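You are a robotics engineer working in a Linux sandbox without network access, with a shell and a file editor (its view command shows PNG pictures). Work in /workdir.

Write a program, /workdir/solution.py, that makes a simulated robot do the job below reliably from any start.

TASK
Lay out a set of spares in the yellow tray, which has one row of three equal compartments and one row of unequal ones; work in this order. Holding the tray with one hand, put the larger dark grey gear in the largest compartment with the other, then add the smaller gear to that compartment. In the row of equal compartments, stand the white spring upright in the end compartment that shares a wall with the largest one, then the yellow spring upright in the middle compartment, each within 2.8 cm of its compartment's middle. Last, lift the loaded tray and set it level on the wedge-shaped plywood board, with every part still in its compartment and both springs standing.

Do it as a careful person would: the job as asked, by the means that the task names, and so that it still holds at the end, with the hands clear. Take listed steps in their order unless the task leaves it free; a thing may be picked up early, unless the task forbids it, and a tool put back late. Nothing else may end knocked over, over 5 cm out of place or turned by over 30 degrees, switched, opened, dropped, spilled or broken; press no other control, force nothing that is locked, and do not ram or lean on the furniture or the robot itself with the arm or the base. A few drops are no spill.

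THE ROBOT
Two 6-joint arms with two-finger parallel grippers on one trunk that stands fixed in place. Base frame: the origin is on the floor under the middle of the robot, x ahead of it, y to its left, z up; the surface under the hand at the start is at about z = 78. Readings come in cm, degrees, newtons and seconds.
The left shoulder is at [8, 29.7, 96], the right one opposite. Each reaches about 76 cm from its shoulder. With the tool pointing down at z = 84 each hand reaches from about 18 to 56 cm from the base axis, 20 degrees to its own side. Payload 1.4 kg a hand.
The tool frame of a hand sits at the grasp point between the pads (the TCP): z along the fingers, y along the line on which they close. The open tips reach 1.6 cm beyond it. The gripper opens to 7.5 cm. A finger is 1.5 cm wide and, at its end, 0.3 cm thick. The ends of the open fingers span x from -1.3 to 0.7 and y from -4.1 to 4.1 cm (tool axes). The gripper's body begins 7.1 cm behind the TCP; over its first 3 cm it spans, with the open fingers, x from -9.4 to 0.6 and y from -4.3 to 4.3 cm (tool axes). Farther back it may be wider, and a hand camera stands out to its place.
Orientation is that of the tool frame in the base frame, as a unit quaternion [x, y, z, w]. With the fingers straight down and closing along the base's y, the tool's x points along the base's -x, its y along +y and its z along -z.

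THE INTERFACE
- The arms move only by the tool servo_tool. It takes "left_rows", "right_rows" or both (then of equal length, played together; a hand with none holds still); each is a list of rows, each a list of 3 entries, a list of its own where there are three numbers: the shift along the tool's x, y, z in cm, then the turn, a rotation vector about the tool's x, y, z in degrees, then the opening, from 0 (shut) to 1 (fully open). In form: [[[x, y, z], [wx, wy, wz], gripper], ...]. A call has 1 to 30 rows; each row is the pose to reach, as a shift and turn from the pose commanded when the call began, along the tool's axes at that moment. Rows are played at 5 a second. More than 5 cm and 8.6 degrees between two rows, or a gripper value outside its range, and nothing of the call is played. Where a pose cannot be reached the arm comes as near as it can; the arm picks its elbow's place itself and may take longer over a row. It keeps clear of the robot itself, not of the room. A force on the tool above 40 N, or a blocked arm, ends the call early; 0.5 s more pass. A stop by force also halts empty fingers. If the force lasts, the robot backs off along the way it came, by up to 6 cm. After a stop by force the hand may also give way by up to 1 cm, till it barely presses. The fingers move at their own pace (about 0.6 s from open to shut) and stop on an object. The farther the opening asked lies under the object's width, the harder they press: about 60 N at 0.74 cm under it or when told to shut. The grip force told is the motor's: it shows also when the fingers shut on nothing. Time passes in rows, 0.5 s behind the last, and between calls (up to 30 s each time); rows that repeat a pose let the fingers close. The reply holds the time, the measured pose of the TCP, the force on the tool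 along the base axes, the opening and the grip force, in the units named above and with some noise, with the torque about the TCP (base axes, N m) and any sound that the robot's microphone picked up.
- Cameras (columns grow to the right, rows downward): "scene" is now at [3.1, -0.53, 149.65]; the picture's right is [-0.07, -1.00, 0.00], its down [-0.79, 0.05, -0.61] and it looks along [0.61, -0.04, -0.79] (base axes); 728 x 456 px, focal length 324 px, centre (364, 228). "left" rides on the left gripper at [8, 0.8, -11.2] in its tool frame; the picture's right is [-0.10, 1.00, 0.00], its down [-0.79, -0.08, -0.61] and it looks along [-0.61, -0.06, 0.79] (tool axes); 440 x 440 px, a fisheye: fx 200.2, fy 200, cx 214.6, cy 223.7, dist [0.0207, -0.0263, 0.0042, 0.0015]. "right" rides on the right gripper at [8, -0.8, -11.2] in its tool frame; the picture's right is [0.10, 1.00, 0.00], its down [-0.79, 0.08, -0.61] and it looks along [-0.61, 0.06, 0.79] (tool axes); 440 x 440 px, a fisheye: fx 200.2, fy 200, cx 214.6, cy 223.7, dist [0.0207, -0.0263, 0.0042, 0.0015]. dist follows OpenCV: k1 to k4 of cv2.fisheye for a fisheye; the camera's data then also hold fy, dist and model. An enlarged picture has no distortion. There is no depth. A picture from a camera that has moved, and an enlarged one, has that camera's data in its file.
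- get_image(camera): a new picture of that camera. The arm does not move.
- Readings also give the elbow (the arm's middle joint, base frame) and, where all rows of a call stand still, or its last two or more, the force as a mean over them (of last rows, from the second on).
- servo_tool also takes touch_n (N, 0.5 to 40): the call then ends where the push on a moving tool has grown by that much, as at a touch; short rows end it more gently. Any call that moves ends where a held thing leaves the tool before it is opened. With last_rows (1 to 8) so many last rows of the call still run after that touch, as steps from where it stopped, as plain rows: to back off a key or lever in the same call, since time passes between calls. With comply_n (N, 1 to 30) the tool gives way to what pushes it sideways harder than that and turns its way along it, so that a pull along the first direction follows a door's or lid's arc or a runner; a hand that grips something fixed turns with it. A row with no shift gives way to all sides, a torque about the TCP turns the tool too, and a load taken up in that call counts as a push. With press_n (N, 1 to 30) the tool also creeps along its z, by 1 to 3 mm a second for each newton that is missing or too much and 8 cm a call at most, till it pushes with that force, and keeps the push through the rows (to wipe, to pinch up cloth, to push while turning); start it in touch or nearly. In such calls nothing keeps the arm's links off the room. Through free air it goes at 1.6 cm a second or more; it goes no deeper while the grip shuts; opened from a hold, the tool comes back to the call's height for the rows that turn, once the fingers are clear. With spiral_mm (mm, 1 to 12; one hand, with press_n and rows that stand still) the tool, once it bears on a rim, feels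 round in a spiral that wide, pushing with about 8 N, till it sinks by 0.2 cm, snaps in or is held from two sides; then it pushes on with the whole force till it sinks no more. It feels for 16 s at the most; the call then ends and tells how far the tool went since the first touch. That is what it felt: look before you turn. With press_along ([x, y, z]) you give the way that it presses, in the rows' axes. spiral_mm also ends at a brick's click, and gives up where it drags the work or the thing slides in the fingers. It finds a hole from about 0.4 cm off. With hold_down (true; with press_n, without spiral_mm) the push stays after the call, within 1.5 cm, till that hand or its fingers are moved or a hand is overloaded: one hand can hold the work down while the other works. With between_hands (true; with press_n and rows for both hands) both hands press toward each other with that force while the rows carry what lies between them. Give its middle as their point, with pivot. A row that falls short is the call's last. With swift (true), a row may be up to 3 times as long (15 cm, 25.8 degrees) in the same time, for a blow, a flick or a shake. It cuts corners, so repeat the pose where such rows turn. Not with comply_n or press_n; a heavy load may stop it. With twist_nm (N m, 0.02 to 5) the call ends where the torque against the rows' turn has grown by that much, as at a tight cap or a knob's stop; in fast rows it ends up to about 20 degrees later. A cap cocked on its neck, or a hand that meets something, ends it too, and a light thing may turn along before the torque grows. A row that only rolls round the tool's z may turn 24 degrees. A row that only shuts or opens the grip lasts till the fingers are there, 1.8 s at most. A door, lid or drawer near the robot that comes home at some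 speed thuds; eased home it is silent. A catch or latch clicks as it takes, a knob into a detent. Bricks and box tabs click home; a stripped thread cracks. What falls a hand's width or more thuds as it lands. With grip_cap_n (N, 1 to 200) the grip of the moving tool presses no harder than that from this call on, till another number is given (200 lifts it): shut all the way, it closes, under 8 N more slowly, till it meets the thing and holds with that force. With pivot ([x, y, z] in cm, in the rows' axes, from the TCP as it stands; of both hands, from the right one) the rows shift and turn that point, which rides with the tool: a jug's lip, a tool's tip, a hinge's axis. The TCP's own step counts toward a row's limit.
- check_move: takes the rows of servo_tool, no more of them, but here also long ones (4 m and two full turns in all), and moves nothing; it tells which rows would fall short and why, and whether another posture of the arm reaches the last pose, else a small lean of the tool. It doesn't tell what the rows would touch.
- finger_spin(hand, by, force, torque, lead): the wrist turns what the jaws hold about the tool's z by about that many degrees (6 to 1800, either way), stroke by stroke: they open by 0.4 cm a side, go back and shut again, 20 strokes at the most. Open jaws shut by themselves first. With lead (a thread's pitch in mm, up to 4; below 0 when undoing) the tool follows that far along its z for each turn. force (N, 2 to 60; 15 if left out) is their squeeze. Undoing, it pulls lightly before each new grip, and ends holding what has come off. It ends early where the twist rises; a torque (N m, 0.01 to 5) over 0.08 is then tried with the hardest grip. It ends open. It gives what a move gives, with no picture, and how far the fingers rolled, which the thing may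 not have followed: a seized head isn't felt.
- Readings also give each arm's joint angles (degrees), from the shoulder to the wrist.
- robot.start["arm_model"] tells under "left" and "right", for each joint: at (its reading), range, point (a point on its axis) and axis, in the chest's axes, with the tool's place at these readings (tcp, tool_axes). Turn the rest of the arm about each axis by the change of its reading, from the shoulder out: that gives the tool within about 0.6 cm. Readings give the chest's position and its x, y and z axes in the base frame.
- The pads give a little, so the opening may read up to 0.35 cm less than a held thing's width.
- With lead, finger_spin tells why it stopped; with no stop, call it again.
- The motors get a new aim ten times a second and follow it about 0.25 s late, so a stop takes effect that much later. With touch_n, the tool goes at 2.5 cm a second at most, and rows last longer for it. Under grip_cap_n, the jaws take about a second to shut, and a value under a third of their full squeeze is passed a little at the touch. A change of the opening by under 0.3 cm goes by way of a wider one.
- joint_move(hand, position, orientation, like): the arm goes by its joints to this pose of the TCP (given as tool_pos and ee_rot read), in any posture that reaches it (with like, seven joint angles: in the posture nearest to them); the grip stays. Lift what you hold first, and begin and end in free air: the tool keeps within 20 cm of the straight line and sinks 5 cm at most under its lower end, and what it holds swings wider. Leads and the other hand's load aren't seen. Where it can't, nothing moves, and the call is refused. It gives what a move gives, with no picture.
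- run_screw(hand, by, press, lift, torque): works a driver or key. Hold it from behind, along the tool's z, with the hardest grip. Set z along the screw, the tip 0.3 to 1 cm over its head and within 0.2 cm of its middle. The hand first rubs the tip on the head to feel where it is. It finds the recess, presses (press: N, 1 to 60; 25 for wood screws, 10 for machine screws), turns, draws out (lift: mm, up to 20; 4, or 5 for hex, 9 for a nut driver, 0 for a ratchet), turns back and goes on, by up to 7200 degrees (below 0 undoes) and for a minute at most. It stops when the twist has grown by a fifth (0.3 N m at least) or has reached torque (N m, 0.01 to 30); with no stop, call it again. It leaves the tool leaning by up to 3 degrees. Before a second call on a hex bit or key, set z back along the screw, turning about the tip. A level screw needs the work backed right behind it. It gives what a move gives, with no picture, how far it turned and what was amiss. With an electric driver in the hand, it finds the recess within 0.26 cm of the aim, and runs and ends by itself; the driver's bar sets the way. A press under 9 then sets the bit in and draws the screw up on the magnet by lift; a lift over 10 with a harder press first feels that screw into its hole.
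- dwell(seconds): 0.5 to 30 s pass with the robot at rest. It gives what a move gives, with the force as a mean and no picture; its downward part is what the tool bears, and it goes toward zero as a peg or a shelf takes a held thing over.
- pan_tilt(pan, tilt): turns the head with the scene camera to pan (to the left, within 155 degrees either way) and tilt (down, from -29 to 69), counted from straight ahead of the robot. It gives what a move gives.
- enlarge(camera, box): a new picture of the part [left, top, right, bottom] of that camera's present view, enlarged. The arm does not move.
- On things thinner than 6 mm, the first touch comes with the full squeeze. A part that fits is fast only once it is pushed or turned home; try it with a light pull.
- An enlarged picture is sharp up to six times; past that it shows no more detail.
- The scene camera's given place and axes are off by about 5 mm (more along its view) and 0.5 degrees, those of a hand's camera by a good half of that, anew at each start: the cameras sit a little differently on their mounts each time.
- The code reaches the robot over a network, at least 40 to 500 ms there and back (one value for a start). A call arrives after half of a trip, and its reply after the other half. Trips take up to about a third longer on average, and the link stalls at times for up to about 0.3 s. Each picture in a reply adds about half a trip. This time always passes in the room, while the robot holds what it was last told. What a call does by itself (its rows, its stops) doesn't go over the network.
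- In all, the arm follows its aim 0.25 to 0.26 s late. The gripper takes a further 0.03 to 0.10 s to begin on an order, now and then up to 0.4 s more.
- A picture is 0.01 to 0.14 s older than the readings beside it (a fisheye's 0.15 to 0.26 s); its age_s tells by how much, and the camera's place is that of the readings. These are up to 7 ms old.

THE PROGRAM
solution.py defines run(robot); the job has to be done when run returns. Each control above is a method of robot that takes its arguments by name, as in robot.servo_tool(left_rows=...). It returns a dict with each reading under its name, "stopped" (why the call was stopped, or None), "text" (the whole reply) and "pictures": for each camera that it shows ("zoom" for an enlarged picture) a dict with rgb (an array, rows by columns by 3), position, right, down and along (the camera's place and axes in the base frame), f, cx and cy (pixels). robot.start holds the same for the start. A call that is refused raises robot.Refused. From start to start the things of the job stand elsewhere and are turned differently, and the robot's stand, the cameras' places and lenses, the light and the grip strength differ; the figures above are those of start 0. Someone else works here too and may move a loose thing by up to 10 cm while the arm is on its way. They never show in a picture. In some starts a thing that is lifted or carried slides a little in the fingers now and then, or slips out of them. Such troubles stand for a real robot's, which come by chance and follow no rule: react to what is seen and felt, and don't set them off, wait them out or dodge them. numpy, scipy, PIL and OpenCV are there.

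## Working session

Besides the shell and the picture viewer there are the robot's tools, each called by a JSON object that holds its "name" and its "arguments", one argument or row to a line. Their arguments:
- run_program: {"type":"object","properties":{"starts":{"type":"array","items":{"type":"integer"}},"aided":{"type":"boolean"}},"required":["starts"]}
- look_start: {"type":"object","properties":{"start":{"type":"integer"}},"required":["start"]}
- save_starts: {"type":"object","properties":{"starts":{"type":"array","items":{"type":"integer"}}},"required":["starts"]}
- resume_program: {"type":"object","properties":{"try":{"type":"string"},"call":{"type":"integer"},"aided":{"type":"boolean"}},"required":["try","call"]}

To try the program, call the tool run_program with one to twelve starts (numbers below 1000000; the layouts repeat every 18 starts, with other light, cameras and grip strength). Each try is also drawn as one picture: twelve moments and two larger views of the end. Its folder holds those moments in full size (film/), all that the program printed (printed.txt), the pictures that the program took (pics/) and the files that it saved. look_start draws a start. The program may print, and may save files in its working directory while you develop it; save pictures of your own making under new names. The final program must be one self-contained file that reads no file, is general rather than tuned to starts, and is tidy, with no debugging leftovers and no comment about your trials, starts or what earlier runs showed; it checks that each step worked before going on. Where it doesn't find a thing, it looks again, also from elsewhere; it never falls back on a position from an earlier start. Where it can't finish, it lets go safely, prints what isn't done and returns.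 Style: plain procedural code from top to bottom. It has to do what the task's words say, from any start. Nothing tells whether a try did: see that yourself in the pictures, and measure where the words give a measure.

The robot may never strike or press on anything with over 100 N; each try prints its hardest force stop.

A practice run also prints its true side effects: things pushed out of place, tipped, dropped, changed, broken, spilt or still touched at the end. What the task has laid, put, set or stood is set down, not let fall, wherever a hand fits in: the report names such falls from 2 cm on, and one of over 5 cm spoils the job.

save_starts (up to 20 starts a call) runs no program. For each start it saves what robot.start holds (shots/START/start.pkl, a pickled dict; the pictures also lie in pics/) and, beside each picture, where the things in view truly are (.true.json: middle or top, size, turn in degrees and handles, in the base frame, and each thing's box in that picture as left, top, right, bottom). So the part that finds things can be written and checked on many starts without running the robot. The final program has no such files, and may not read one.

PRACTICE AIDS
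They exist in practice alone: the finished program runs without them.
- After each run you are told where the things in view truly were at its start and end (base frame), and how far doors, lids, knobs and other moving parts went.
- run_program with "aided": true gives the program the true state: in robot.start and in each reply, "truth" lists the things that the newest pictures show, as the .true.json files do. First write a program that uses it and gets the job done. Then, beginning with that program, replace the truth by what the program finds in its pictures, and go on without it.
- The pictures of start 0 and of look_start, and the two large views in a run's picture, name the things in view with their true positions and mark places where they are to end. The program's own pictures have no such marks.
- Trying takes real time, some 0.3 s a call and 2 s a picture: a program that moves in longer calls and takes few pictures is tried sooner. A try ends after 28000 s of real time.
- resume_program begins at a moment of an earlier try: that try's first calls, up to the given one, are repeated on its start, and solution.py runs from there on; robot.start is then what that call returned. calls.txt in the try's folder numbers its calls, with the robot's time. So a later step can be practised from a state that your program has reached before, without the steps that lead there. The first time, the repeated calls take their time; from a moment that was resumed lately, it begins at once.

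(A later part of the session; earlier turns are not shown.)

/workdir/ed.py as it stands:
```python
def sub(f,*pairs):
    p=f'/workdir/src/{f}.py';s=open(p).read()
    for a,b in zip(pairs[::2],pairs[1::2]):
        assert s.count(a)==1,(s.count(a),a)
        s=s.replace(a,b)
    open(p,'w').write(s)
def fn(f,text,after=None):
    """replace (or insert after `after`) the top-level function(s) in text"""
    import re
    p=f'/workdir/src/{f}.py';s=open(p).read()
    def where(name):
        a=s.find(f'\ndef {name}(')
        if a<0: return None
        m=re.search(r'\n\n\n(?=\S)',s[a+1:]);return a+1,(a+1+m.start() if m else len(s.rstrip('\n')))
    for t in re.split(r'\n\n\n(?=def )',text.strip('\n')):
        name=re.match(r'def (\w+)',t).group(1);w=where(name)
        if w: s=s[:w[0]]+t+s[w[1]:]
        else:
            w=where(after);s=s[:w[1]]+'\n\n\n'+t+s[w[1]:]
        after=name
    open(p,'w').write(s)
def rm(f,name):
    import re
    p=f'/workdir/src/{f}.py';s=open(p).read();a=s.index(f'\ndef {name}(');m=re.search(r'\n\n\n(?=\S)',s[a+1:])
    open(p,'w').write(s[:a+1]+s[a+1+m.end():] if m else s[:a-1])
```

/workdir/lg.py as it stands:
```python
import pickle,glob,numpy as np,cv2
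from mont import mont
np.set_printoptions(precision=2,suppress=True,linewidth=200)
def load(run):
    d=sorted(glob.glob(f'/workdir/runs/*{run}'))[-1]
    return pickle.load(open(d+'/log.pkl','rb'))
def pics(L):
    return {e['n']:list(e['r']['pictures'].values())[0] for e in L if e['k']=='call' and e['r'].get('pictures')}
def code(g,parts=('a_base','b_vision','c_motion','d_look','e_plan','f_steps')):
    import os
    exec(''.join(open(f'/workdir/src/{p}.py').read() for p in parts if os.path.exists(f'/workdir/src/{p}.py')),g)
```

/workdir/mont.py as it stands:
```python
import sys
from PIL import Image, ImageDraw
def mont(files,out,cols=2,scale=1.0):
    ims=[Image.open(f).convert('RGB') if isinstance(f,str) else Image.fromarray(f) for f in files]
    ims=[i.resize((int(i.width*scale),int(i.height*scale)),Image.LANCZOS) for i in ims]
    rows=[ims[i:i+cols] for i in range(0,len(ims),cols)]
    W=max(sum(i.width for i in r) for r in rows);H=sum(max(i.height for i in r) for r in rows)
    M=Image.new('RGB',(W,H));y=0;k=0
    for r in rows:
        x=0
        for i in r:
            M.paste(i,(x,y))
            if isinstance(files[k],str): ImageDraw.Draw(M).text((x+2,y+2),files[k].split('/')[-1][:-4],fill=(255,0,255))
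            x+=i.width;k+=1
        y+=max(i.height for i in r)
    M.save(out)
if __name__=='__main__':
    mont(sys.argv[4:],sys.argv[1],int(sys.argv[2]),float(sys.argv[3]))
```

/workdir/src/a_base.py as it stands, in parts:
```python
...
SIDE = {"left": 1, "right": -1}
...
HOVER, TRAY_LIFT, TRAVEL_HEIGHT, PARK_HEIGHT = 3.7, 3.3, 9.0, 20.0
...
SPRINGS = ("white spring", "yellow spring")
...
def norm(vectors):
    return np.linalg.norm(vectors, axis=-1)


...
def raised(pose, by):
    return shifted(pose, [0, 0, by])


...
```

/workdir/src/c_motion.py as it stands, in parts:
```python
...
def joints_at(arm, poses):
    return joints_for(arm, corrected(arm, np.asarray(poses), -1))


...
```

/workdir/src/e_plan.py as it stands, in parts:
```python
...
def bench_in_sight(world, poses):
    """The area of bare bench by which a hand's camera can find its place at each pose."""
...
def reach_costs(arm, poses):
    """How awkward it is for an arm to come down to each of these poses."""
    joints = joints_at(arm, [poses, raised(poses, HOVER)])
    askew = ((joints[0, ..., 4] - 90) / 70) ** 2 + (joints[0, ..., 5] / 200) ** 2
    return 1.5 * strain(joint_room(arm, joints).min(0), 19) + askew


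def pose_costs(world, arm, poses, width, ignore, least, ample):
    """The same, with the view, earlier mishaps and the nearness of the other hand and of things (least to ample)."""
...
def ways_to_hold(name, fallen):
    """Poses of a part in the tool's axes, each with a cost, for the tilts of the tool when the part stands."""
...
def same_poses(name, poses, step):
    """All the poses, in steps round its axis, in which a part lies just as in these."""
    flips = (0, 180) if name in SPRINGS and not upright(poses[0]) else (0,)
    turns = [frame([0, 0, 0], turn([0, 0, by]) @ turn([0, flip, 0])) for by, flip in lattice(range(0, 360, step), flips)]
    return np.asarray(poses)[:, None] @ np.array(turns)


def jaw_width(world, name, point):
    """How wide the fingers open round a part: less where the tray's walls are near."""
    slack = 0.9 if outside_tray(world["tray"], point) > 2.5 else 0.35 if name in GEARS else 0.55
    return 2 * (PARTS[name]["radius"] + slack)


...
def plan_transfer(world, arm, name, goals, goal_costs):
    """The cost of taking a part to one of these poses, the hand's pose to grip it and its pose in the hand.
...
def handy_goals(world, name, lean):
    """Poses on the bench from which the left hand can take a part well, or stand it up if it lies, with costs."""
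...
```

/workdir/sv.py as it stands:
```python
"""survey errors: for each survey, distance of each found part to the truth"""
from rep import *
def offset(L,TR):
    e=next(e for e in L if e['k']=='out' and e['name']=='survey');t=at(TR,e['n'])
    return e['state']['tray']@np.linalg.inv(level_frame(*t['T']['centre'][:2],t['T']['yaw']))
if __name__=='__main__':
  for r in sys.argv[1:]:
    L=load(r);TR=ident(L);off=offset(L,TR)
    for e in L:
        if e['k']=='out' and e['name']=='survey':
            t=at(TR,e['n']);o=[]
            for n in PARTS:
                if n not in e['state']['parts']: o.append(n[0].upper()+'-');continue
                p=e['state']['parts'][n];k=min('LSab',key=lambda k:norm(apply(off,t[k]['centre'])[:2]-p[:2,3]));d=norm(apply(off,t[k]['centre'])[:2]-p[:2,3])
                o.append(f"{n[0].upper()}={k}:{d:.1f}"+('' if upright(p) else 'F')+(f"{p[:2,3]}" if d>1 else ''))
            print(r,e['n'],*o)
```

```bash
cd /workdir && cat src/b_vision.py
```

```text
# ---------------------------------------------------------------- pictures

def picture_from(reply, key):
    picture = dict(reply["pictures"][key])
    axes = Rotation.from_matrix(np.array([picture["right"], picture["down"], picture["along"]]).T)
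    picture["pose"] = frame(picture["position"], axes.as_matrix())
    picture["clear"] = np.ones(picture["rgb"].shape[:2], np.uint8)
    return picture


def reposed(picture, motion):
    return dict(picture, pose=motion @ picture["pose"])


def project(picture, points):
    seen = (points - picture["pose"][:3, 3]) @ picture["pose"][:3, :3]
    if picture.get("model") == "fisheye":
        off = np.hypot(seen[..., 0], seen[..., 1]) + 1e-9
        angle = np.arctan2(off, seen[..., 2])
        scale = angle * np.polyval(np.r_[picture["dist"][::-1], 1], np.minimum(angle, 1.3) ** 2) / off
    else:
        scale = 1 / np.maximum(seen[..., 2], 0.1)
    focal = np.array([picture["f"], picture.get("fy", picture["f"])])
    return seen[..., :2] * scale[..., None] * focal + [picture["cx"] - 0.5, picture["cy"] - 0.5]


def sample(image, pixels):
    pixels = pixels.astype(np.float32)
    return cv2.remap(image, pixels[..., 0], pixels[..., 1], cv2.INTER_LINEAR)


def pixels_per_cm(picture, point):
    ray = point - picture["pose"][:3, 3]
    return picture["f"] / max(norm(ray) if picture.get("model") == "fisheye" else ray @ picture["pose"][:3, 2], 5)


def blur(image, sigma):
    return cv2.GaussianBlur(image.astype(np.float32), (0, 0), sigma)


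def morph(image, operation, size):
    size = int(size) // 2 * 2 + 1
    image = image.astype(np.uint8) if image.dtype == bool else image
    return cv2.morphologyEx(image, operation, cv2.getStructuringElement(cv2.MORPH_ELLIPSE, (size, size)))


def yellowness(rgb):
    rgb = rgb.astype(np.float32)
    return (np.minimum(rgb[..., 0], rgb[..., 1]) - rgb[..., 2]) / (rgb.max(-1) + 12)


def blobs(mask):
    """The connected pieces of a mask, largest first."""
    _, labels, stats, _ = cv2.connectedComponentsWithStats(mask.astype(np.uint8))
    return [labels == i + 1 for i in np.argsort(-stats[1:, cv2.CC_STAT_AREA])[:6]]


def outline(picture, points, count=56):
    """Evenly spread points on the outline that a convex body shows, with their outward normals in the picture."""
    pixels = project(picture, points)
    order = cv2.convexHull(pixels.astype(np.float32), returnPoints=False)[:, 0]
    order = np.r_[order, order[0]]
    sides = np.diff(pixels[order], axis=0)
    ends = np.r_[0, np.cumsum(norm(sides))]
    at = (np.arange(count) + 0.5) / count * ends[-1]
    along = sides[np.searchsorted(ends, at) - 1]
    spread = np.stack([np.interp(at, ends, points[order, k]) for k in range(3)], 1)
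    return spread, along[:, ::-1] * [1, -1] / norm(along)[:, None]


def outline_scores(picture, layers, pixels, normals, gap, bridge=1):
    """For each row of pixels on an outline, the share of it across which one of the layers falls off outward.

    Breaks in the outline, as between teeth or coils, are bridged over so many points.
    """
    inner, outer = pixels - gap * normals, pixels + gap * normals
    within, without = (ndimage.maximum_filter1d([sample(layer, side) for layer in layers], bridge, mode="wrap")
                       for side in (inner, outer))
    shown = sample(picture["clear"], inner) * sample(picture["clear"], outer)
    return (np.tanh((within - without).max(0)) * shown).sum(1) / np.maximum(shown.sum(1), 0.4 * len(normals))


# ---------------------------------------------------------------- the bench from above

MAP_SCALE = 6
MAP_X, MAP_Y = np.arange(24, 82, 1 / MAP_SCALE), np.arange(-76, 76, 1 / MAP_SCALE)
MAP = lattice(MAP_X, MAP_Y, [BENCH]).reshape(len(MAP_X), len(MAP_Y), 3)


def from_above(picture, grid):
    """The picture laid on a level grid of points, and where it covers them."""
    size = grid.shape[1::-1]
    pixels = cv2.resize(project(picture, grid).astype(np.float32), None, fx=2, fy=2)
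    rgb = cv2.resize(sample(picture["rgb"], pixels).astype(np.float32), size, interpolation=cv2.INTER_AREA)
    return rgb, cv2.resize(sample(picture["clear"].astype(np.float32), pixels), size) > 0.999


def mosaic(pictures, height=0.0):
    rgb, covered = np.zeros(MAP.shape, np.float32), np.zeros(MAP.shape[:2], bool)
    for picture in pictures:
        part, shown = from_above(picture, MAP + [0, 0, height])
        rgb[shown] = part[shown]
        covered |= shown
    return rgb, covered


def on_map(layer, points):
    rows = np.clip(((points[..., 0] - MAP_X[0]) * MAP_SCALE + 0.5).astype(int), 0, len(MAP_X) - 1)
    columns = np.clip(((points[..., 1] - MAP_Y[0]) * MAP_SCALE + 0.5).astype(int), 0, len(MAP_Y) - 1)
    return layer[rows, columns]


def distance_from(mask):
    """Each map cell's distance from the mask; below zero inside it."""
    return (ndimage.distance_transform_edt(~mask) - ndimage.distance_transform_edt(mask)) / MAP_SCALE


def mottle(rgb, shown):
    """The faint pattern of the bench top, evened out, and where it shows."""
    light = np.log(rgb.mean(-1) + 8)
    calm = morph(blur(light, 0.8), cv2.MORPH_GRADIENT, 3) < 0.14
    mask = morph(shown & calm & (yellowness(rgb) < 0.1) & (rgb.mean(-1) > 35), cv2.MORPH_ERODE, 5).astype(np.float32)

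    def mean(image, sigma):
        return blur(image * mask, sigma) / (blur(mask, sigma) + 1e-5)

    pattern = mean(light, 0.8) - mean(light, 2.5)
    pattern -= mean(pattern, 2.5)
    pattern /= np.sqrt(mean(pattern ** 2, 4) + 1e-6)
    return np.clip(pattern, -2, 2) * mask, mask


def bench_layout(rgb, covered):
    """The x of the bench's front edge, and the map cells that show something other than its bare top."""
    light = np.log(blur(rgb.mean(-1), 0.7) + 8)
    middle = abs(MAP_Y) < 45
    usable = morph(covered, cv2.MORPH_ERODE, 9)[:, middle]
    rise = np.median((np.roll(light, -2, 0) - np.roll(light, 2, 0))[:, middle] * usable, 1)
    level = np.median(light[:, middle], 1)
    lasting = np.minimum(rise, np.roll(level, -6) - np.roll(level, 6)) * (MAP_X < 52)
    steps = np.flatnonzero((lasting > min(0.08, 0.5 * lasting.max())) & (rise == ndimage.maximum_filter1d(rise, 7)))
    edge = MAP_X[steps[-1]] if len(steps) else MAP_X[0]
    top = covered & (MAP[..., 0] > edge + 0.5)
    near = top & (MAP[..., 0] < edge + 25)
    tint = rgb / (rgb.mean(-1, keepdims=True) + 8)
    odd = (norm(tint - np.median(tint[near], 0)) > 0.22) | (light < np.median(light[near]) - 0.7)
    far = odd & top & (MAP[..., 0] > edge + 34)
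    if far.any():  # the flat mat is not in the way
        odd &= ~((MAP[..., 0] > edge + 31) & (norm(tint - np.median(tint[far], 0)) < 0.25) & (abs(light - np.median(light[far])) < 0.6))
    return edge, morph(ndimage.binary_fill_holes(morph(odd & top, cv2.MORPH_OPEN, 5)), cv2.MORPH_OPEN, 7) > 0


def wood_and_bench(rgb, where):
    """Which of the cells show plywood, and which bare bench."""
    tint = rgb / (rgb.mean(-1, keepdims=True) + 8)
    grey = where & (yellowness(rgb) < 0.05)
    tint -= np.median(tint[grey], 0) if grey.any() else 0
    warm, red = tint[..., 0] - tint[..., 2], tint[..., 0] - tint[..., 1]
    wood = (warm > 0.25) & (red > 0.27 * warm) & (red < 0.72 * warm) & (yellowness(rgb) < 0.4)
    return where & wood, where & (norm(tint) < 0.08)


def find_board(pictures):
    """The corners of the plywood board, or None."""
    wood, _ = wood_and_bench(*mosaic(pictures, BOARD_THICKNESS))
    for blob in blobs(morph(wood, cv2.MORPH_OPEN, 5)):
        hull = cv2.convexHull(MAP[blob][:, :2].astype(np.float32))
        area = blob.sum() / MAP_SCALE ** 2
        if 160 < area < 260 and area > 0.9 * cv2.contourArea(hull):
            return cv2.approxPolyDP(hull, 0.25, True)[:, 0].astype(float)
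    return None


def refit_board(pictures, corners):
    """The corners of the partly hidden board: as they were, unless wood now shows beside them."""
    rgb, shown = mosaic(pictures, BOARD_THICKNESS)
    outside = outside_board(corners, MAP)
    wood, bare = wood_and_bench(rgb, shown & (outside < 12) & (rgb.mean(-1) > 60))
    wood = morph(wood, cv2.MORPH_OPEN, 7) > 0
    if (wood & (outside > 0.8)).sum() < 5 * MAP_SCALE ** 2:
        return corners
    evidence = np.float32(wood - 0.5 * bare)
    axis = span(16, 1 / MAP_SCALE)
    best = evidence[outside < 0].sum() + 5 * MAP_SCALE ** 2, corners
    for yaw in range(0, 360, 4):
        shape = (corners - corners.mean(0)) @ turn([0, 0, yaw])[:2, :2]
        stencil = np.float32(outside_board(shape, lattice(axis, axis)) < 0).reshape(len(axis), -1)
        scores = cv2.filter2D(evidence, -1, stencil, borderType=cv2.BORDER_CONSTANT)
        best = max(best, (scores.max(), shape + MAP.reshape(-1, 3)[scores.argmax(), :2]), key=lambda fit: fit[0])
    return best[1]


# ---------------------------------------------------------------- the tray

def tray_outline(eye):
    """Points on the tray's outline as seen from an eye, and the way it runs there, all in the tray's frame."""
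    rim, normals = tray_rim(0.4)
    foot, top = rim - TRAY_TAPER * normals + [0, 0, 0.15], rim + [0, 0, TRAY_HEIGHT - 0.15]
    facing = ((eye - top) * (normals - [0, 0, TRAY_TAPER / TRAY_HEIGHT])).sum(1) > 0.08 * norm(eye - top)
    points, ways = [np.where(facing[:, None], foot, top)], [np.cross([0, 0, 1], normals)]
    for up in (-1, 1):
        for i in np.flatnonzero(np.roll(facing, up) & ~facing):
            points.append(np.linspace(foot[i], top[i], 12)[1:-1])
            ways.append(np.tile([0, 0, up], (10, 1)))
    return np.vstack(points), np.vstack(ways)


def tray_edges(picture, tray, reach):
    """Points of the tray's outline, the pixels within reach where the yellow really ends, and the normals there."""
    points, ways = tray_outline(apply(np.linalg.inv(tray), picture["pose"][:3, 3]))
    pixels = project(picture, apply(tray, points))
    along = project(picture, apply(tray, points + 0.05 * ways)) - pixels
    across = along[:, ::-1] * [-1, 1] / (norm(along)[:, None] + 1e-9)
    steps = span(reach * pixels_per_cm(picture, tray[:3, 3]) + 3, 0.5)
    strips = pixels[:, None] + steps[:, None] * across[:, None]
    rgb = sample(blur(picture["rgb"], 0.7), strips)
    chroma = rgb[..., :2].mean(-1) - rgb[..., 2]
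    fall = chroma[:, 4:-8] - chroma[:, 8:-4]
    inside, outside = rgb[:, :-12], rgb[:, 12:]
    plain = (yellowness(inside) > 0.3) & (yellowness(outside) < np.minimum(0.33, yellowness(inside) - 0.2))
    sharp = fall > 0.42 * (chroma[:, :-12] - chroma[:, 12:])  # a wall seen edge-on mirrors the bench and fades into it
    fall = fall * (plain & sharp & (outside.max(-1) > 45) & (sample(picture["clear"], strips)[:, 12:] > 0))
    weight = np.maximum(fall - 0.6 * fall.max(1, keepdims=True), 0)
    weight *= abs(np.arange(fall.shape[1]) - fall.argmax(1)[:, None]) < 5
    found = fall.max(1) > 10
    offset = (weight * steps[6:-6]).sum(1) / (weight.sum(1) + 1e-9)
    return points[found], (pixels + offset[:, None] * across)[found], across[found]


def softened(misses, scale):
    """Misses whose squares grow only slowly beyond the scale, so that outliers do little harm."""
    return np.sign(misses) * scale * np.sqrt(np.log1p((misses / scale) ** 2))


def fit_tray(picture, guess, slack=(5, 5, 0, 0, 0, 20), reaches=(1.5, 0.7, 0.35, 0.25)):
    """Shift and turn the tray, by about as much as the slack allows, till it fits; also gives the share that does."""
    def posed(trial):
        return nudge(trial * slack, guess[:3, 3]) @ guess

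    def misses(trial):
        return ((project(picture, apply(posed(trial), points)) - pixels) * across).sum(1) / scale

    scale, change = pixels_per_cm(picture, guess[:3, 3]), np.zeros(6)
    for reach in reaches:
        points, pixels, across = tray_edges(picture, posed(change), reach)
        if len(points) < 12:
            return guess, 0.0
        change = least_squares(lambda trial: np.r_[softened(misses(trial), reach / 4), 0.12 * trial], change).x
    return posed(change), (abs(misses(change)) < 0.1).sum() / len(tray_rim(0.4)[0])


def cross_wall_contrast(picture, tray):
    """How clearly the bright top edges of the cross walls show where this pose of the tray puts them."""
    light, total = np.log(blur(picture["rgb"][..., 1], 0.6) + 8), 0.0
    for (x, y0), (_, y1) in CROSS_WALLS:
        points = lattice(x + span(0.5, 0.05), np.linspace(y0 + 0.8, y1 - 0.8, 16), [TRAY_HEIGHT - 0.1])
        profile = np.median(sample(light, project(picture, apply(tray, points)).reshape(-1, 16, 2)), 1)
        total += (profile[4:-4] - np.maximum(profile[:-8], profile[8:])).max()
    return total


def find_tray(pictures):
    """The rough pose of the tray, or None."""
    rgb, _ = mosaic(pictures, TRAY_HEIGHT / 2)
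    mask = morph(morph(yellowness(rgb) > 0.4, cv2.MORPH_CLOSE, 3), cv2.MORPH_OPEN, 2.6 * MAP_SCALE)
    for blob in blobs(mask):
        if blob.sum() / MAP_SCALE ** 2 < 90:
            break
        (x, y), _, yaw = cv2.minAreaRect(MAP[blob][:, :2].astype(np.float32))
        picture = best_picture(pictures, np.array([x, y, BENCH]))
        fits = [fit_tray(picture, level_frame(x, y, yaw + by), (5, 5, 1.5, 0, 0, 20), (2.5, 1.2, 0.6, 0.25))
                for by in (0, 90)]
        tray, share = max(fits, key=lambda fit: fit[1] - abs(fit[0][2, 3] - BENCH) / 30)
        if share > 0.35:
            return max((tray, tray @ level_frame(0, 0, 180, 0)), key=lambda pose: cross_wall_contrast(picture, pose))
    return None


def standing_tray(picture, tray, board):
    """The exact pose of the tray: on the bench, on the board, or aslant over the board's edge."""
    tray = level_frame(*tray[:2, 3], yaw_of(tray))
    if outside_board(board, apply(tray, tray_points())).min() > 0:
        return fit_tray(picture, tray)[0]
    if outside_board(board, tray[:3, 3]) < -2:
        return fit_tray(picture, raised(tray, BOARD_THICKNESS))[0]
    return fit_tray(picture, raised(tray, BOARD_THICKNESS / 2), (5, 5, 0.1, 3, 3, 20))[0]


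def best_picture(pictures, point):
    """The picture in which the point lies farthest from the border."""
    def room(picture):
        pixel = project(picture, point)
        return min(pixel.min(), (picture["rgb"].shape[1::-1] - pixel).min())
    return max(pictures, key=room)


def head_correction(picture, tray):
    """The motion of the head camera, in its own axes, that makes the tray stand level on the bench."""
    seen, share = fit_tray(picture, tray, (5, 5, 1.5, 0.8, 0.8, 20), (0.6, 0.3, 0.25))
    if share < 0.6:
        return np.eye(4)
    motion = level_frame(*seen[:2, 3], yaw_of(seen)) @ np.linalg.inv(seen)
    camera = motion @ picture["pose"]
    camera[:2, 3] = picture["pose"][:2, 3]
    return np.linalg.inv(picture["pose"]) @ camera


# ---------------------------------------------------------------- gears and springs

def standing_out(layer, size):
    """How far what is narrower than size rises over its surroundings, less the picture's grain."""
    rise = cv2.morphologyEx(layer, cv2.MORPH_TOPHAT, np.ones((int(size) // 2 * 2 + 1,) * 2, np.uint8))
    return rise - 1.8 * np.percentile(rise, 35)


def part_layers(rgb, name, scale):
    """Where the picture looks like a gear's steel or a spring's coils, and layers that fall off at the part's outline."""
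    rgb = blur(rgb, max(0.7, 0.035 * scale))
    red, green, blue = np.moveaxis(np.log(rgb + 15), -1, 0)
    yellow = np.clip(yellowness(rgb), 0, 0.6) / 0.2
    if name in GEARS:
        light = np.maximum(red, green)
        dark = (np.percentile(light, 70) - light) / 0.35
        violet = blur(np.maximum((red + blue) / 2 - green, -0.1), 0.06 * scale) / 0.04
        steel = (dark > 1.9 + 0.3 * yellow) | (standing_out(violet, 3.2 * scale) > 1.5 - 0.9 * np.clip(dark, 0, 1))
        steel = morph(morph(steel, cv2.MORPH_OPEN, 0.15 * scale), cv2.MORPH_CLOSE, 0.9 * scale)
        return morph(steel, cv2.MORPH_OPEN, 0.6 * scale) > 0, [dark, violet, -yellow]
    if name == "white spring":
        white = np.log(rgb.min(-1) * np.clip(1.3 - yellow / 1.5, 0, 1) + 60) / 0.2
        layers = [white, np.minimum(red - blue, 0.1) / 0.07]
    else:
        layers = [yellow, (red - green) / 0.045]
    wire = np.max([standing_out(layer, 0.6 * scale) for layer in layers], 0) > 0.5
    return morph(morph(wire, cv2.MORPH_CLOSE, scale), cv2.MORPH_OPEN, 0.7 * scale) > 0, layers


def share_at(picture, mask, pixels):
    """For each row of pixels, the share of them that lies in the mask."""
    shown = sample(picture["clear"], pixels)
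    return (sample(mask.astype(np.uint8), pixels) * shown).sum(1) / np.maximum(shown.sum(1), 0.3 * shown.shape[1])


def cropped(picture, point, reach):
    middle = project(picture, point)
    half, size = reach * pixels_per_cm(picture, point), np.array(picture["rgb"].shape[1::-1])
    (x0, y0), (x1, y1) = np.clip(middle - half, 0, size - 8).astype(int), np.clip(middle + half, 8, size).astype(int)
    return dict(picture, rgb=picture["rgb"][y0:y1, x0:x1], clear=picture["clear"][y0:y1, x0:x1].copy(),
                cx=picture["cx"] - x0, cy=picture["cy"] - y0)


def covered_by(picture, points):
    """The pixels that a convex body covers."""
    hull = cv2.convexHull(np.clip(project(picture, points), -5000, 5000).round().astype(np.int32))
    return cv2.fillConvexPoly(np.zeros_like(picture["clear"]), hull, 1) > 0


def colours_agree(picture, name, pose):
    """Whether the colours within the outline of a part at this pose are that part's."""
    rgb, shown = picture["rgb"], picture["clear"] > 0
    inside = covered_by(picture, apply(pose, part_points(name)))
    around = (morph(inside, cv2.MORPH_DILATE, 1.6 * pixels_per_cm(picture, pose[:3, 3])) > 0) & ~inside
    inside, around = rgb[inside & shown], rgb[around & shown]
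    if not len(inside) or not len(around):
        return False
    usual = np.percentile(rgb[..., 0], 70)
    darkest, whitest = np.percentile(inside[:, 0], 15) / usual, np.percentile(inside.min(-1), 85) / usual
    if name in GEARS:
        red, green, _ = np.percentile(inside, 60, 0)
        return np.percentile(inside[:, 0], 6) < 0.3 * usual and red < 1.2 * green + 3
    yellow = (yellowness(inside) < 0.3).mean() < 0.1 + 0.75 * (yellowness(around) < 0.3).mean()
    return yellow if name == "yellow spring" else not yellow and darkest + whitest > 1.2


def fit_part(picture, name, poses, reach, gaps):
    """Slide each of the poses level, by up to reach, till the part fits the picture; gives the best and its score.

    gaps tells how far points are from other things.
    """
    scale = pixels_per_cm(picture, poses[0][:3, 3])
    alike, layers = part_layers(picture["rgb"], name, scale)
    near = morph(alike, cv2.MORPH_DILATE, 0.8 * scale)
    core = np.outer(span(0.35, 0.175), [0, 0, PARTS[name]["height"]])
    halo = 0.15 if name in GEARS else 0.3
    fits = [(pose, 0.0) for pose in poses]
    for reach, step, gap in ((reach, 0.16, 0.18), (0.2, 0.04, 0.1)):
        soft = [blur(layer, 0.4 * gap * scale) for layer in layers]
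        tried = [(poses[0], 0.0)]
        for pose, _ in fits:
            shifts = lattice(span(reach, step), span(reach, step), [0])[:, None]
            shifts = shifts[sample(near, project(picture, pose[:3, 3] + shifts))[:, 0] > 0]
            shifts = shifts[(gaps(apply(pose, core) + shifts) > 0.45 * PARTS[name]["radius"]).all(1)]
            if not len(shifts):
                continue
            points, normals = outline(picture, apply(pose, part_points(name)), 96)
            pixels = project(picture, points + shifts)
            middle = pixels.mean(1, keepdims=True)
            inner = middle + (pixels - middle) * np.resize([0.35, 0.85, 0.65], len(points))[:, None]
            filled = share_at(picture, alike, inner) - 0.8 * share_at(picture, alike, pixels + halo * scale * normals)
            scores = np.clip(1.3 * filled - 0.15, 0, 1) * outline_scores(picture, soft, pixels, normals, max(gap * scale, 1.2), 5)
            tried.append((shifted(pose, shifts[scores.argmax(), 0]), float(scores.max())))
        fits = sorted(tried, key=lambda fit: -fit[1])[:4]
    return fits[0]


def resting(name, place, yaw=0.0, lean=0.0):
    """The pose of a part over a place on the floor: upright, or tipped by lean toward yaw."""
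    rotation = turn([0, 0, yaw]) @ turn([0, lean, 0])
    return frame(np.add(place, [0, 0, -(part_points(name) @ rotation[2]).min()]), rotation)


def upright(pose):
    return abs(pose[2, 2]) > 0.95


def likely_places(pictures, name, allowed):
    """The places on the bench where a patch that looks like the part stands out most from all that is round it."""
    def as_layer(picture):
        scale = picture["f"] * -picture["pose"][2, 2] / (picture["pose"][2, 3] - BENCH)
        return dict(picture, rgb=np.dstack(3 * [part_layers(picture["rgb"], name, scale)[0].astype(np.float32)]))

    layer, covered = mosaic(map(as_layer, pictures), PARTS[name]["height"] / 2)
    layer = blur(layer[..., 0], 0.45 * MAP_SCALE)
    layer = cv2.morphologyEx(layer, cv2.MORPH_TOPHAT, np.ones((1, 8 * MAP_SCALE + 1), np.uint8))  # drops the seam
    radius = (2.3 if name in GEARS else 3.3) * MAP_SCALE
    around = [np.roll(layer, (round(radius * np.cos(a)), round(radius * np.sin(a))), (0, 1))
              for a in np.linspace(0, 2 * np.pi, 12, endpoint=False)]
    rise = (layer - np.sort(around, 0)[-4]) * (allowed & (morph(covered, cv2.MORPH_ERODE, 3 * MAP_SCALE) > 0))
    peaks = (rise == morph(rise, cv2.MORPH_DILATE, 3 * MAP_SCALE)) & (rise > 0.3)
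    return MAP[peaks][np.argsort(-rise[peaks])[:8]]


# ---------------------------------------------------------------- the hands, by sight

def mask_hand(picture, tool, width):
    """Mark the pixels that a gripper at this pose hides."""
    bodies = [finger_corners(width, side, FINGER[i:i + 2]) for side in (-1, 1) for i in range(len(FINGER) - 1)]
    bodies += [lattice((-9.6, 0.6), np.linspace(-1, 1, 7) * max(4.6, width / 2 + 2.4), (-9.2, -5.8)),
               lattice((-7.5, -1.3), (-3.1, 0, 3.1), (-26, -16, -9))]
    for body in bodies:
        pixels = np.clip(project(picture, apply(tool, body)), -5000, 5000)
        hull = cv2.convexHull(pixels.round().astype(np.int32))
        cv2.fillConvexPoly(picture["clear"], hull, 0)
        cv2.polylines(picture["clear"], [hull], True, 0, max(2, int(0.25 * pixels_per_cm(picture, tool[:3, 3]))))


def fingertip_offset(picture, tool, width):
    """How far the fingertips show from where the hand camera's data put them, in the tool's axes, and a score."""
    scale = pixels_per_cm(picture, tool[:3, 3])
    edges = [outline(picture, apply(tool, finger_corners(width, side, FINGER[:2])), 70) for side in (-1, 1)]
    points, normals = (np.vstack(part) for part in zip(*edges))
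    front = apply(np.linalg.inv(tool), points)[:, 2] > 0.15
    light = np.log(picture["rgb"] + 10.0)
    dark, grey = -light.max(-1) / 0.6, -np.minimum(np.ptp(light, axis=-1), 0.4) / 0.12
    offset, score = np.zeros(3), 0.0
    for reach, step, gap in ((0.96, 0.12, 0.16), (0.24, 0.03, 0.06)):
        shifts = offset + lattice(span(reach, step), span(reach, step), span(reach, step))
        pixels = project(picture, points[front] + shifts[:, None] @ tool[:3, :3].T)
        soft = [blur(layer, 0.5 * gap * scale) for layer in (dark, grey)]
        scores = outline_scores(picture, soft, pixels, normals[front], gap * scale)
        best = np.argmax(scores - step * norm(shifts) ** 2)
        offset, score = shifts[best], scores[best]
    return offset, score


def match_patches(picture, bench_pattern, bench_mask, reach):
    """Patches of the bench in a hand picture: where its pose puts them and where they lie on the map."""
    camera, half = picture["pose"][:3, 3], 12
    sight = min(2.4 * (camera[2] - BENCH) + 6, 34)
    rows, columns = (np.flatnonzero(abs(axis - at) < sight + 4) for axis, at in zip((MAP_X, MAP_Y), camera))
    if min(len(rows), len(columns)) < 4 * half:
        return np.zeros((0, 3)), np.zeros((0, 3))
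    grid = MAP[np.ix_(rows, columns)]
    rgb, shown = from_above(picture, grid)
    pattern, mask = mottle(rgb, shown & (norm(grid[..., :2] - camera[:2]) < sight))
    known = np.pad(bench_pattern, reach)[rows[0]:, columns[0]:]
    box = (2 * half + 1,) * 2
    usable = (cv2.blur(mask, box) > 0.55) & (cv2.blur(bench_mask[np.ix_(rows, columns)], box) > 0.4)
    placed, mapped = [], []
    for i, j in lattice(range(half, len(rows) - half, 10), range(half, len(columns) - half, 10)):
        if not usable[i, j]:
            continue
        match = cv2.matchTemplate(known[i - half:i + half + 2 * reach + 1, j - half:j + half + 2 * reach + 1],
                                  pattern[i - half:i + half + 1, j - half:j + half + 1], cv2.TM_CCORR_NORMED)
        a, b = np.unravel_index(match.argmax(), match.shape)
        if 0 < a < 2 * reach and 0 < b < 2 * reach and 0.27 < match[a, b] < 0.999:
            fine = [0.5 * (m[0] - m[2]) / (m[0] + m[2] - 2 * m[1] - 1e-9)
                    for m in (match[a - 1:a + 2, b], match[a, b - 1:b + 2])]
            placed.append(grid[i, j])
            mapped.append(grid[i, j] + np.array([a + fine[0] - reach, b + fine[1] - reach, 0]) / MAP_SCALE)
    return np.reshape(placed, (-1, 3)), np.reshape(mapped, (-1, 3))


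def camera_change(camera, placed, mapped, tolerance):
    """The small motion of a camera that brings most patches to their places on the map, and how many."""
    def landing(change):
        eye, rays = camera + change[:3], (placed - camera) @ turn(change[3:]).T
        return (eye + rays * (BENCH - eye[2]) / rays[:, 2:] - mapped)[:, :2]

    prior = np.diag(0.03 / np.array([1, 1, 1, 3, 3, 3]))
    start = landing(np.zeros(6))
    slopes = np.stack([(landing(0.01 * unit) - start) / 0.01 for unit in np.eye(6)], -1)
    draws = np.random.default_rng(0).integers(len(placed), size=(600, 3))
    rows, misses = slopes[draws].reshape(-1, 6, 6), start[draws].reshape(-1, 6, 1)
    across = rows.transpose(0, 2, 1)
    changes = -np.linalg.solve(across @ rows + 9 * prior @ prior, across @ misses)[..., 0]
    agreeing = norm(start + np.einsum("nij,kj->kni", slopes, changes)) < tolerance
    best = agreeing.sum(1).argmax()
    change, good = changes[best], agreeing[best]
    for _ in range(2):
        change = least_squares(lambda trial: np.r_[landing(trial)[good].ravel(), prior @ trial], change,
                               loss="soft_l1", f_scale=0.06).x
        good = norm(landing(change)) < tolerance
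    return change, int(good.sum())


def register(picture, bench_pattern, bench_mask):
    """The motion that takes a hand picture's pose to its true one, or None if the bench's pattern isn't found."""
    for reaches in ((9, 4, 3), (22, 12, 6, 3)):
        motion, count = np.eye(4), 0
        for reach in reaches:
            moved = reposed(picture, motion)
            placed, mapped = match_patches(moved, bench_pattern, bench_mask, reach)
            if len(placed) < 8:
                count = 0
                break
            change, count = camera_change(moved["pose"][:3, 3], placed, mapped, 0.3 if reach > 4 else 0.17)
            motion = nudge(change, moved["pose"][:3, 3]) @ motion
        if count >= max(25, 0.6 * len(placed)):
            return motion
    return None
```

```bash
cd /workdir && cat > t20.py <<'E'
from lg import *;import sys
code(globals())
L=load('014_start15');w=L[-1]['world'];w['failed']=[]
print(w['edge'],{k:v[:3,3] for k,v in w['parts'].items()},w['board'])
for h in SIDE: print(h,w[h]['shift'],w[h]['twist'],w[h]['claim'])
n='larger gear';part=w['parts'][n];arm=w['right']
width, alike = jaw_width(w, n, part[:3, 3]), same_poses(n, [part], 10)[0]
for in_hand,cost in ways_to_hold(n,False):
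    g=alike@np.linalg.inv(in_hand);rc=reach_costs(arm,g);pc=pose_costs(w,arm,g,width,[n],-.3,1.2)
    print(round(cost,2),rc.min(),pc.min(),joints_at(arm,raised(g[rc.argmin()],HOVER)),bench_in_sight(w,g[[rc.argmin()]]))
G=handy_goals(w,n,0);print(G[1][:5],G[0][:5,:3,3])
print(plan_transfer(w,arm,n,*G)[0])
E
python3 t20.py
```

```text
42.00000000000013 {'white spring': array([62.11, 27.73, 80.25]), 'yellow spring': array([46.95, 22.89, 80.25]), 'larger gear': array([ 60.73, -18.12,  78.75]), 'smaller gear': array([47.37, 17.71, 78.75])} [[ 69.17 -38.17]
 [ 68.5  -37.  ]
 [ 63.33 -32.5 ]
 [ 46.83 -29.67]
 [ 46.   -30.  ]
 [ 51.17 -42.83]
 [ 51.83 -43.67]
 [ 68.67 -38.67]]
left [-0.3  -0.37  0.06] [-0.34 -1.28  1.42] None
right [-0.35 -0.69 -0.41] [ 0.72  0.13 -0.24] None
0.09 inf inf [12.14 78.6  13.76 87.49 90.72 11.89] [894.25]
0.04 inf inf [12.46 77.85 13.76 83.36 91.78 12.11] [820.75]
0.01 inf inf [12.81 77.24 13.76 79.09 92.88 12.26] [747.25]
0.0 inf inf [13.17 76.78 13.76 74.68 94.02 12.32] [735.]
0.01 inf inf [13.56 71.92 23.13 65.3  95.2  12.29] [661.5]
0.04 0.0009162945864382187 0.0009162945864382187 [13.28 58.8  49.82 46.27 91.94  2.45] [575.75]
0.09 0.0011156368329905252 0.0011156368329905252 [13.37 52.3  63.49 34.11 92.19  2.35] [514.5]
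0.16 0.0013360780006022202 0.0013360780006022202 [13.46 47.53 74.18 23.19 92.44  2.22] [404.25]
0.25 0.0015740526316312723 0.0015740526316312723 [13.55 43.9  83.19 12.81 92.68  2.07] [318.5]
0.36 0.0018245037637962805 0.008481308497524095 [13.64 41.2  91.03  2.67 92.92  1.89] [245.]
[0.95 0.99 1.05 1.16 1.28] [[55.5  18.   78.75]
 [55.5  21.   78.75]
 [53.   21.   78.75]
 [53.   24.   78.75]
 [55.5  24.   78.75]]
inf
```

View /workdir/runs/014_start19/film.png

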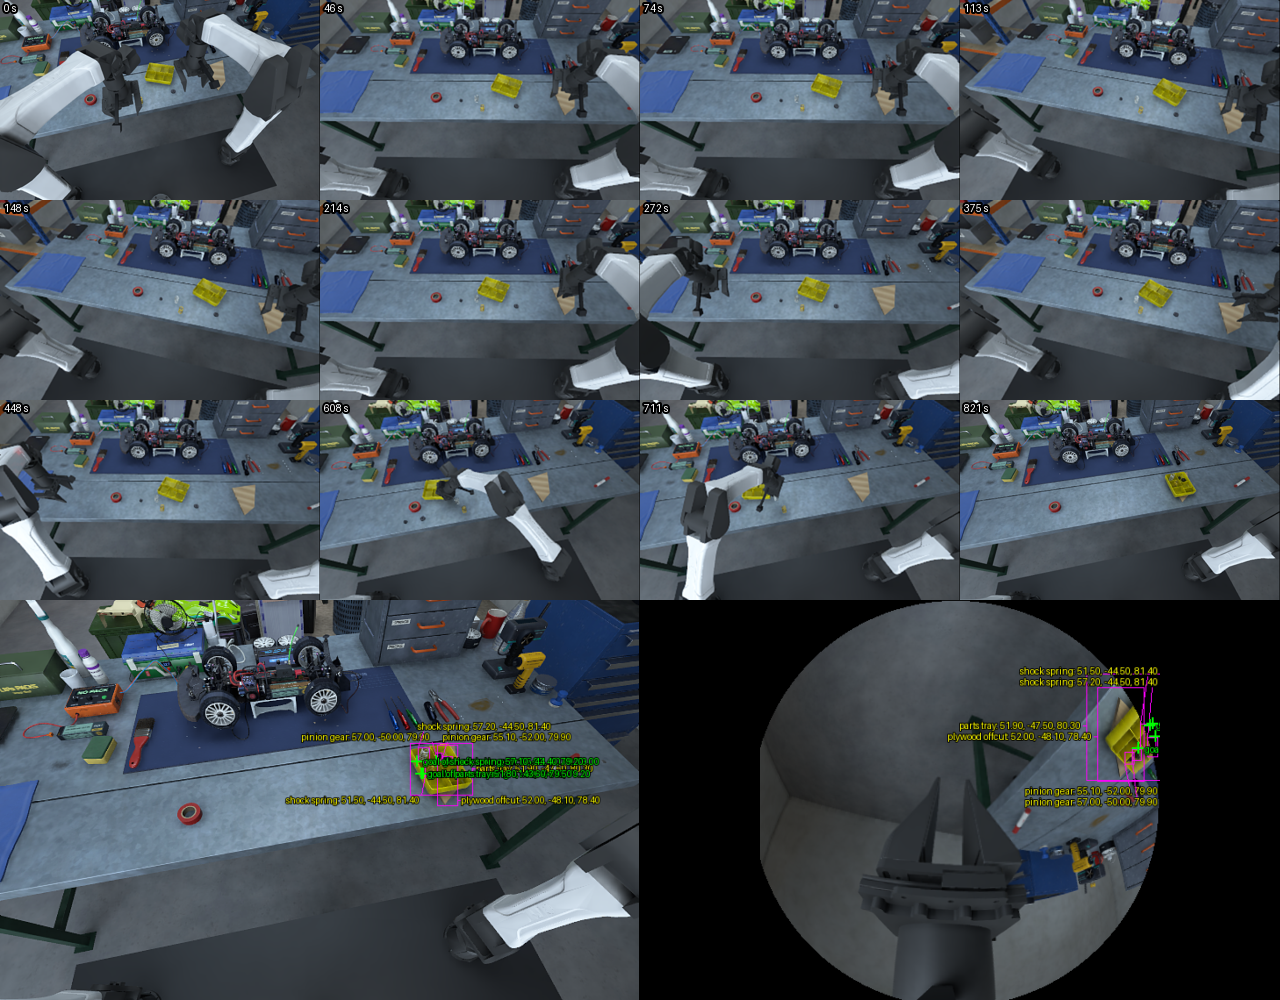

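```bash
cd /workdir && cat >> t20.py <<'E'
print(len(G[1]),np.c_[G[0][:,:2,3],G[1],norm(G[0][:,:2,3]-arm['base'][:2])].T.round(1))
print(w['tray'])
E
python3 t20.py | tail -22; cat mk.py tp.py
```

```text
0.01 inf inf [12.81 77.24 13.76 79.09 92.88 12.26] [747.25]
0.0 inf inf [13.17 76.78 13.76 74.68 94.02 12.32] [735.]
0.01 inf inf [13.56 71.92 23.13 65.3  95.2  12.29] [661.5]
0.04 0.0009162945864382187 0.0009162945864382187 [13.28 58.8  49.82 46.27 91.94  2.45] [575.75]
0.09 0.0011156368329905252 0.0011156368329905252 [13.37 52.3  63.49 34.11 92.19  2.35] [514.5]
0.16 0.0013360780006022202 0.0013360780006022202 [13.46 47.53 74.18 23.19 92.44  2.22] [404.25]
0.25 0.0015740526316312723 0.0015740526316312723 [13.55 43.9  83.19 12.81 92.68  2.07] [318.5]
0.36 0.0018245037637962805 0.008481308497524095 [13.64 41.2  91.03  2.67 92.92  1.89] [245.]
[0.95 0.99 1.05 1.16 1.28] [[55.5  18.   78.75]
 [55.5  21.   78.75]
 [53.   21.   78.75]
 [53.   24.   78.75]
 [55.5  24.   78.75]]
inf
31 [[55.5 55.5 53.  53.  55.5 48.  48.  50.5 48.  53.  55.5 53.  50.5 48.  48.  53.  50.5 48.  45.5 55.5 45.5 45.5 45.5 45.5 50.5 45.5 58.  58.  50.5 53.  55.5]
 [18.  21.  21.  24.  24.  36.  30.  39.  39.  18.  42.  42.  42.  33.  42.  45.  45.  45.  30.  45.  33.  36.  39.  42.  27.  45.  21.  24.  36.  39.  15. ]
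 [ 1.   1.   1.1  1.2  1.3  1.4  1.4  1.5  1.5  1.5  1.5  1.5  1.5  1.5  1.5  1.6  1.6  1.6  1.7  1.8  1.8  1.9  1.9  2.   2.   2.1  2.7  2.8  2.9  3.4  4.1]
 [69.  71.1 69.4 71.6 73.3 78.2 73.2 82.1 80.8 67.2 87.4 86.  84.7 75.7 83.4 88.5 87.2 86.  71.8 89.9 74.4 76.9 79.5 82.1 72.3 84.8 72.8 75.  79.6 83.5 66.9]]
[[-0.76 -0.65  0.   53.13]
 [ 0.65 -0.76  0.    3.9 ]
 [ 0.    0.    1.   78.  ]
 [ 0.    0.    0.    1.  ]]
"""cache perception cases of aided runs: python3 mk.py run..."""
from show import *
from sv import offset
for run_ in sys.argv[1:]:
    run_=os.path.basename(run_)
    L=load(run_);TR=ident(L);W=dict(L[-1]['world']);P=pics(L);off=offset(L,TR);seen=set();C=[];W.pop('mottle',0);W['clutter']=W['clutter'].astype(np.float32)
    e=next(e for e in L if e['k']=='out' and e['name']=='survey');t=at(TR,e['n'])
    ky=min('ab',key=lambda k:norm(apply(off,t[k]['centre'])-e['state']['parts'][SPRINGS[1]][:3,3]))
    key=dict(zip(PARTS,['L','S','ab'.replace(ky,''),ky]))
    def true(k): return {n:(apply(off,at(TR,k)[key[n]]['centre']),at(TR,k)[key[n]]['tilt']) for n in PARTS}
    for i,e in enumerate(L):
        if e['k']=='in' and e['name']=='see_part':
            n=e['a'][1][1] if isinstance(e['a'][1],tuple) else e['a'][1][0][1]
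            if P[n]['position'][2]<130:
                w=dict(W,**e['state']);p=without_hands(posed(L,n),w);p.pop('state',0)
                C.append(dict(kind='hand',tag=f"{run_[1:3]}/{run_[9:]}:{n}",w=w,p=p,name=e['a'][2],args=e['a'][3:],true=true(e['n'])))
        if e['k']=='in' and e['name']=='find_parts':
            sig=str([at(TR,e['n'])[k]['centre'] for k in 'LSab'])
            if sig in seen: continue
            seen.add(sig)
            C.append(dict(kind='survey',tag=f"{run_[1:3]}/{run_[9:]}:{e['n']}",w=dict(W,**e['state']),tiles=[posed(L,a[1]) for a in e['a'][1]],cl=posed(L,e['a'][2][1]),true=true(e['n'])))
    pickle.dump(C,open(f'ds/{run_}.pkl','wb'))
"""perception harness on ds/*.pkl: python3 tp.py [s|h] [pattern]"""
import os;os.environ['OMP_NUM_THREADS']='1'
from rep import *
from show import crop
import time,collections,multiprocessing as mp
cv2.setNumThreads(0)
def snap(p,n,pose,sc,tag):
    c=pose[:3,3];im,o,k=crop((p['rgb']*(.75+.25*p['clear'][...,None])).astype(np.uint8),project(p,c),min(250,int(4*pixels_per_cm(p,c))),200)
    for q in project(p,outline(p,apply(pose,part_points(n)),28)[0]): cv2.circle(im,tuple(((q+.5-o)*k).astype(int).tolist()),1,(255,0,0),-1)
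    cv2.putText(im,f'{tag} {n[0].upper()}{sc*100:.0f}',(3,14),0,.5,(255,0,255),1);return (sc if tag[-1]=='x' else 1.1-sc),tag.split(':')[0]+n+str(tag[-1]=='x'),im
def right(c,n,pose,tol=.7):
    t,tilt=c['true'][n];return norm(pose[:2,3]-t[:2])<tol and (n in GEARS or upright(pose)==(not 15<tilt<165))
def one(f):
    R=[];IMS=[];S=[];rng=np.random.default_rng(0)
    for c in pickle.load(open(f,'rb')):
        if c['kind'][0] not in sys.argv[1]: continue
        w=c['w']
        if c['kind']=='hand':
            n=c['name'];p=c['p']
            if p.get('model')=='fisheye': continue
            pose,sc=see_part(w,p,n,*c['args']);there=norm(c['true'][n][0][:2]-c['args'][0][:2])<2;ok=right(c,n,pose)
            if there and (sc<.55 or not ok) or not there and sc>.3: IMS.append(snap(p,n,pose,sc,c['tag']+('' if there else 'x')))
            R.append(('hand',n,bool(there),sc*(ok or not there)))
        else:
            fits=[];g=find_parts.__globals__;sp=g['see_part']
            def spy(w,p,n,*a): r=sp(w,p,n,*a);fits.append((n,*r,p));return r
            g['see_part']=spy;t0=time.time()
            w['parts']={};find_parts(w,c['tiles'],c['cl'],{});g['see_part']=sp;S.append(time.time()-t0)
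            for n in PARTS:
                ok=[f for f in fits if f[0]==n and right(c,n,f[1])];no=[f for f in fits if f[0]==n and not right(c,n,f[1],1.5)]
                good=n in w['parts'] and right(c,n,w['parts'][n]);a=max(ok,key=lambda f:f[2],default=None);b=max(no,key=lambda f:f[2])
                R+=[('head',n,True,a[2] if a else 0),('head',n,False,b[2])]
                if not good: print('WRONG',c['tag'],n)
                if b[2]>.5: IMS.append(snap(b[3],n,b[1],b[2],c['tag']+'x'))
                if a and a[2]<.6: IMS.append(snap(a[3],n,a[1],a[2],c['tag']))
                if not a: t=c['true'][n][0];IMS.append(snap(best_picture(c['tiles'],t),n,frame(t),0,c['tag']+'?'))
    return R,IMS,S
if __name__=='__main__':
    with mp.Pool(2) as P: out=P.map(one,sorted(glob.glob(f"ds/{sys.argv[2] if len(sys.argv)>2 else ''}*.pkl")),1)
    R,IMS,S=(sum((o[i] for o in out),[]) for i in range(3))
    for k in sorted({r[:2] for r in R}):
        print(*k,'true',*[f'{s*100:.0f}' for s in sorted(r[3] for r in R if r[:3]==(*k,True))[:8]],'| false',*[f'{s*100:.0f}' for s in sorted((r[3] for r in R if r[:3]==(*k,False)),reverse=True)[:8]])
    if S: print('cpu',np.mean(S).round(1),np.max(S).round(1))
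    print(len(IMS),'pictures')
    D={}
    for sc,k,im in sorted(IMS,key=lambda x:-x[0]): D.setdefault(k,im)
    if D: mont(list(D.values())[:18],'v/a.png',6,1)
```

```bash
cd /workdir && python3 - <<'E'
from ed import *
import re
s=open('mk.py').read().replace("e['name']=='survey');","e['name']=='survey' and SPRINGS[1] in e['state']['parts']);");open('mk.py','w').write(s)
E
cat sv.py | head -20; python3 mk.py runs/014_start15 runs/014_start16 runs/014_start17 runs/014_start18 runs/014_start19 runs/014_start20; python3 tp.py sh 014
```

```text
"""survey errors: for each survey, distance of each found part to the truth"""
from rep import *
def offset(L,TR):
    e=next(e for e in L if e['k']=='out' and e['name']=='survey');t=at(TR,e['n'])
    return e['state']['tray']@np.linalg.inv(level_frame(*t['T']['centre'][:2],t['T']['yaw']))
if __name__=='__main__':
  for r in sys.argv[1:]:
    L=load(r);TR=ident(L);off=offset(L,TR)
    for e in L:
        if e['k']=='out' and e['name']=='survey':
            t=at(TR,e['n']);o=[]
            for n in PARTS:
                if n not in e['state']['parts']: o.append(n[0].upper()+'-');continue
                p=e['state']['parts'][n];k=min('LSab',key=lambda k:norm(apply(off,t[k]['centre'])[:2]-p[:2,3]));d=norm(apply(off,t[k]['centre'])[:2]-p[:2,3])
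                o.append(f"{n[0].upper()}={k}:{d:.1f}"+('' if upright(p) else 'F')+(f"{p[:2,3]}" if d>1 else ''))
            print(r,e['n'],*o)
WRONG 14/19:8 yellow spring
hand larger gear true 63 71 77 77 77 79 84 88 | false
hand smaller gear true 0 44 61 73 86 88 88 90 | false
hand white spring true 86 90 91 92 93 94 94 95 | false
hand yellow spring true 75 75 76 77 77 97 98 100 | false 1 1 0 0 0 0 0 0
head larger gear true 70 75 81 82 82 84 86 87 | false 60 57 54 53 52 50 50 49
head smaller gear true 77 78 78 79 79 83 83 92 | false 57 56 55 51 51 48 47 41
head white spring true 85 85 87 87 87 88 90 91 | false 35 31 28 24 18 17 16 15
head yellow spring true 0 66 72 73 74 75 76 82 | false 13 12 11 8 5 0 0 0
cpu 6.0 8.2
13 pictures
```

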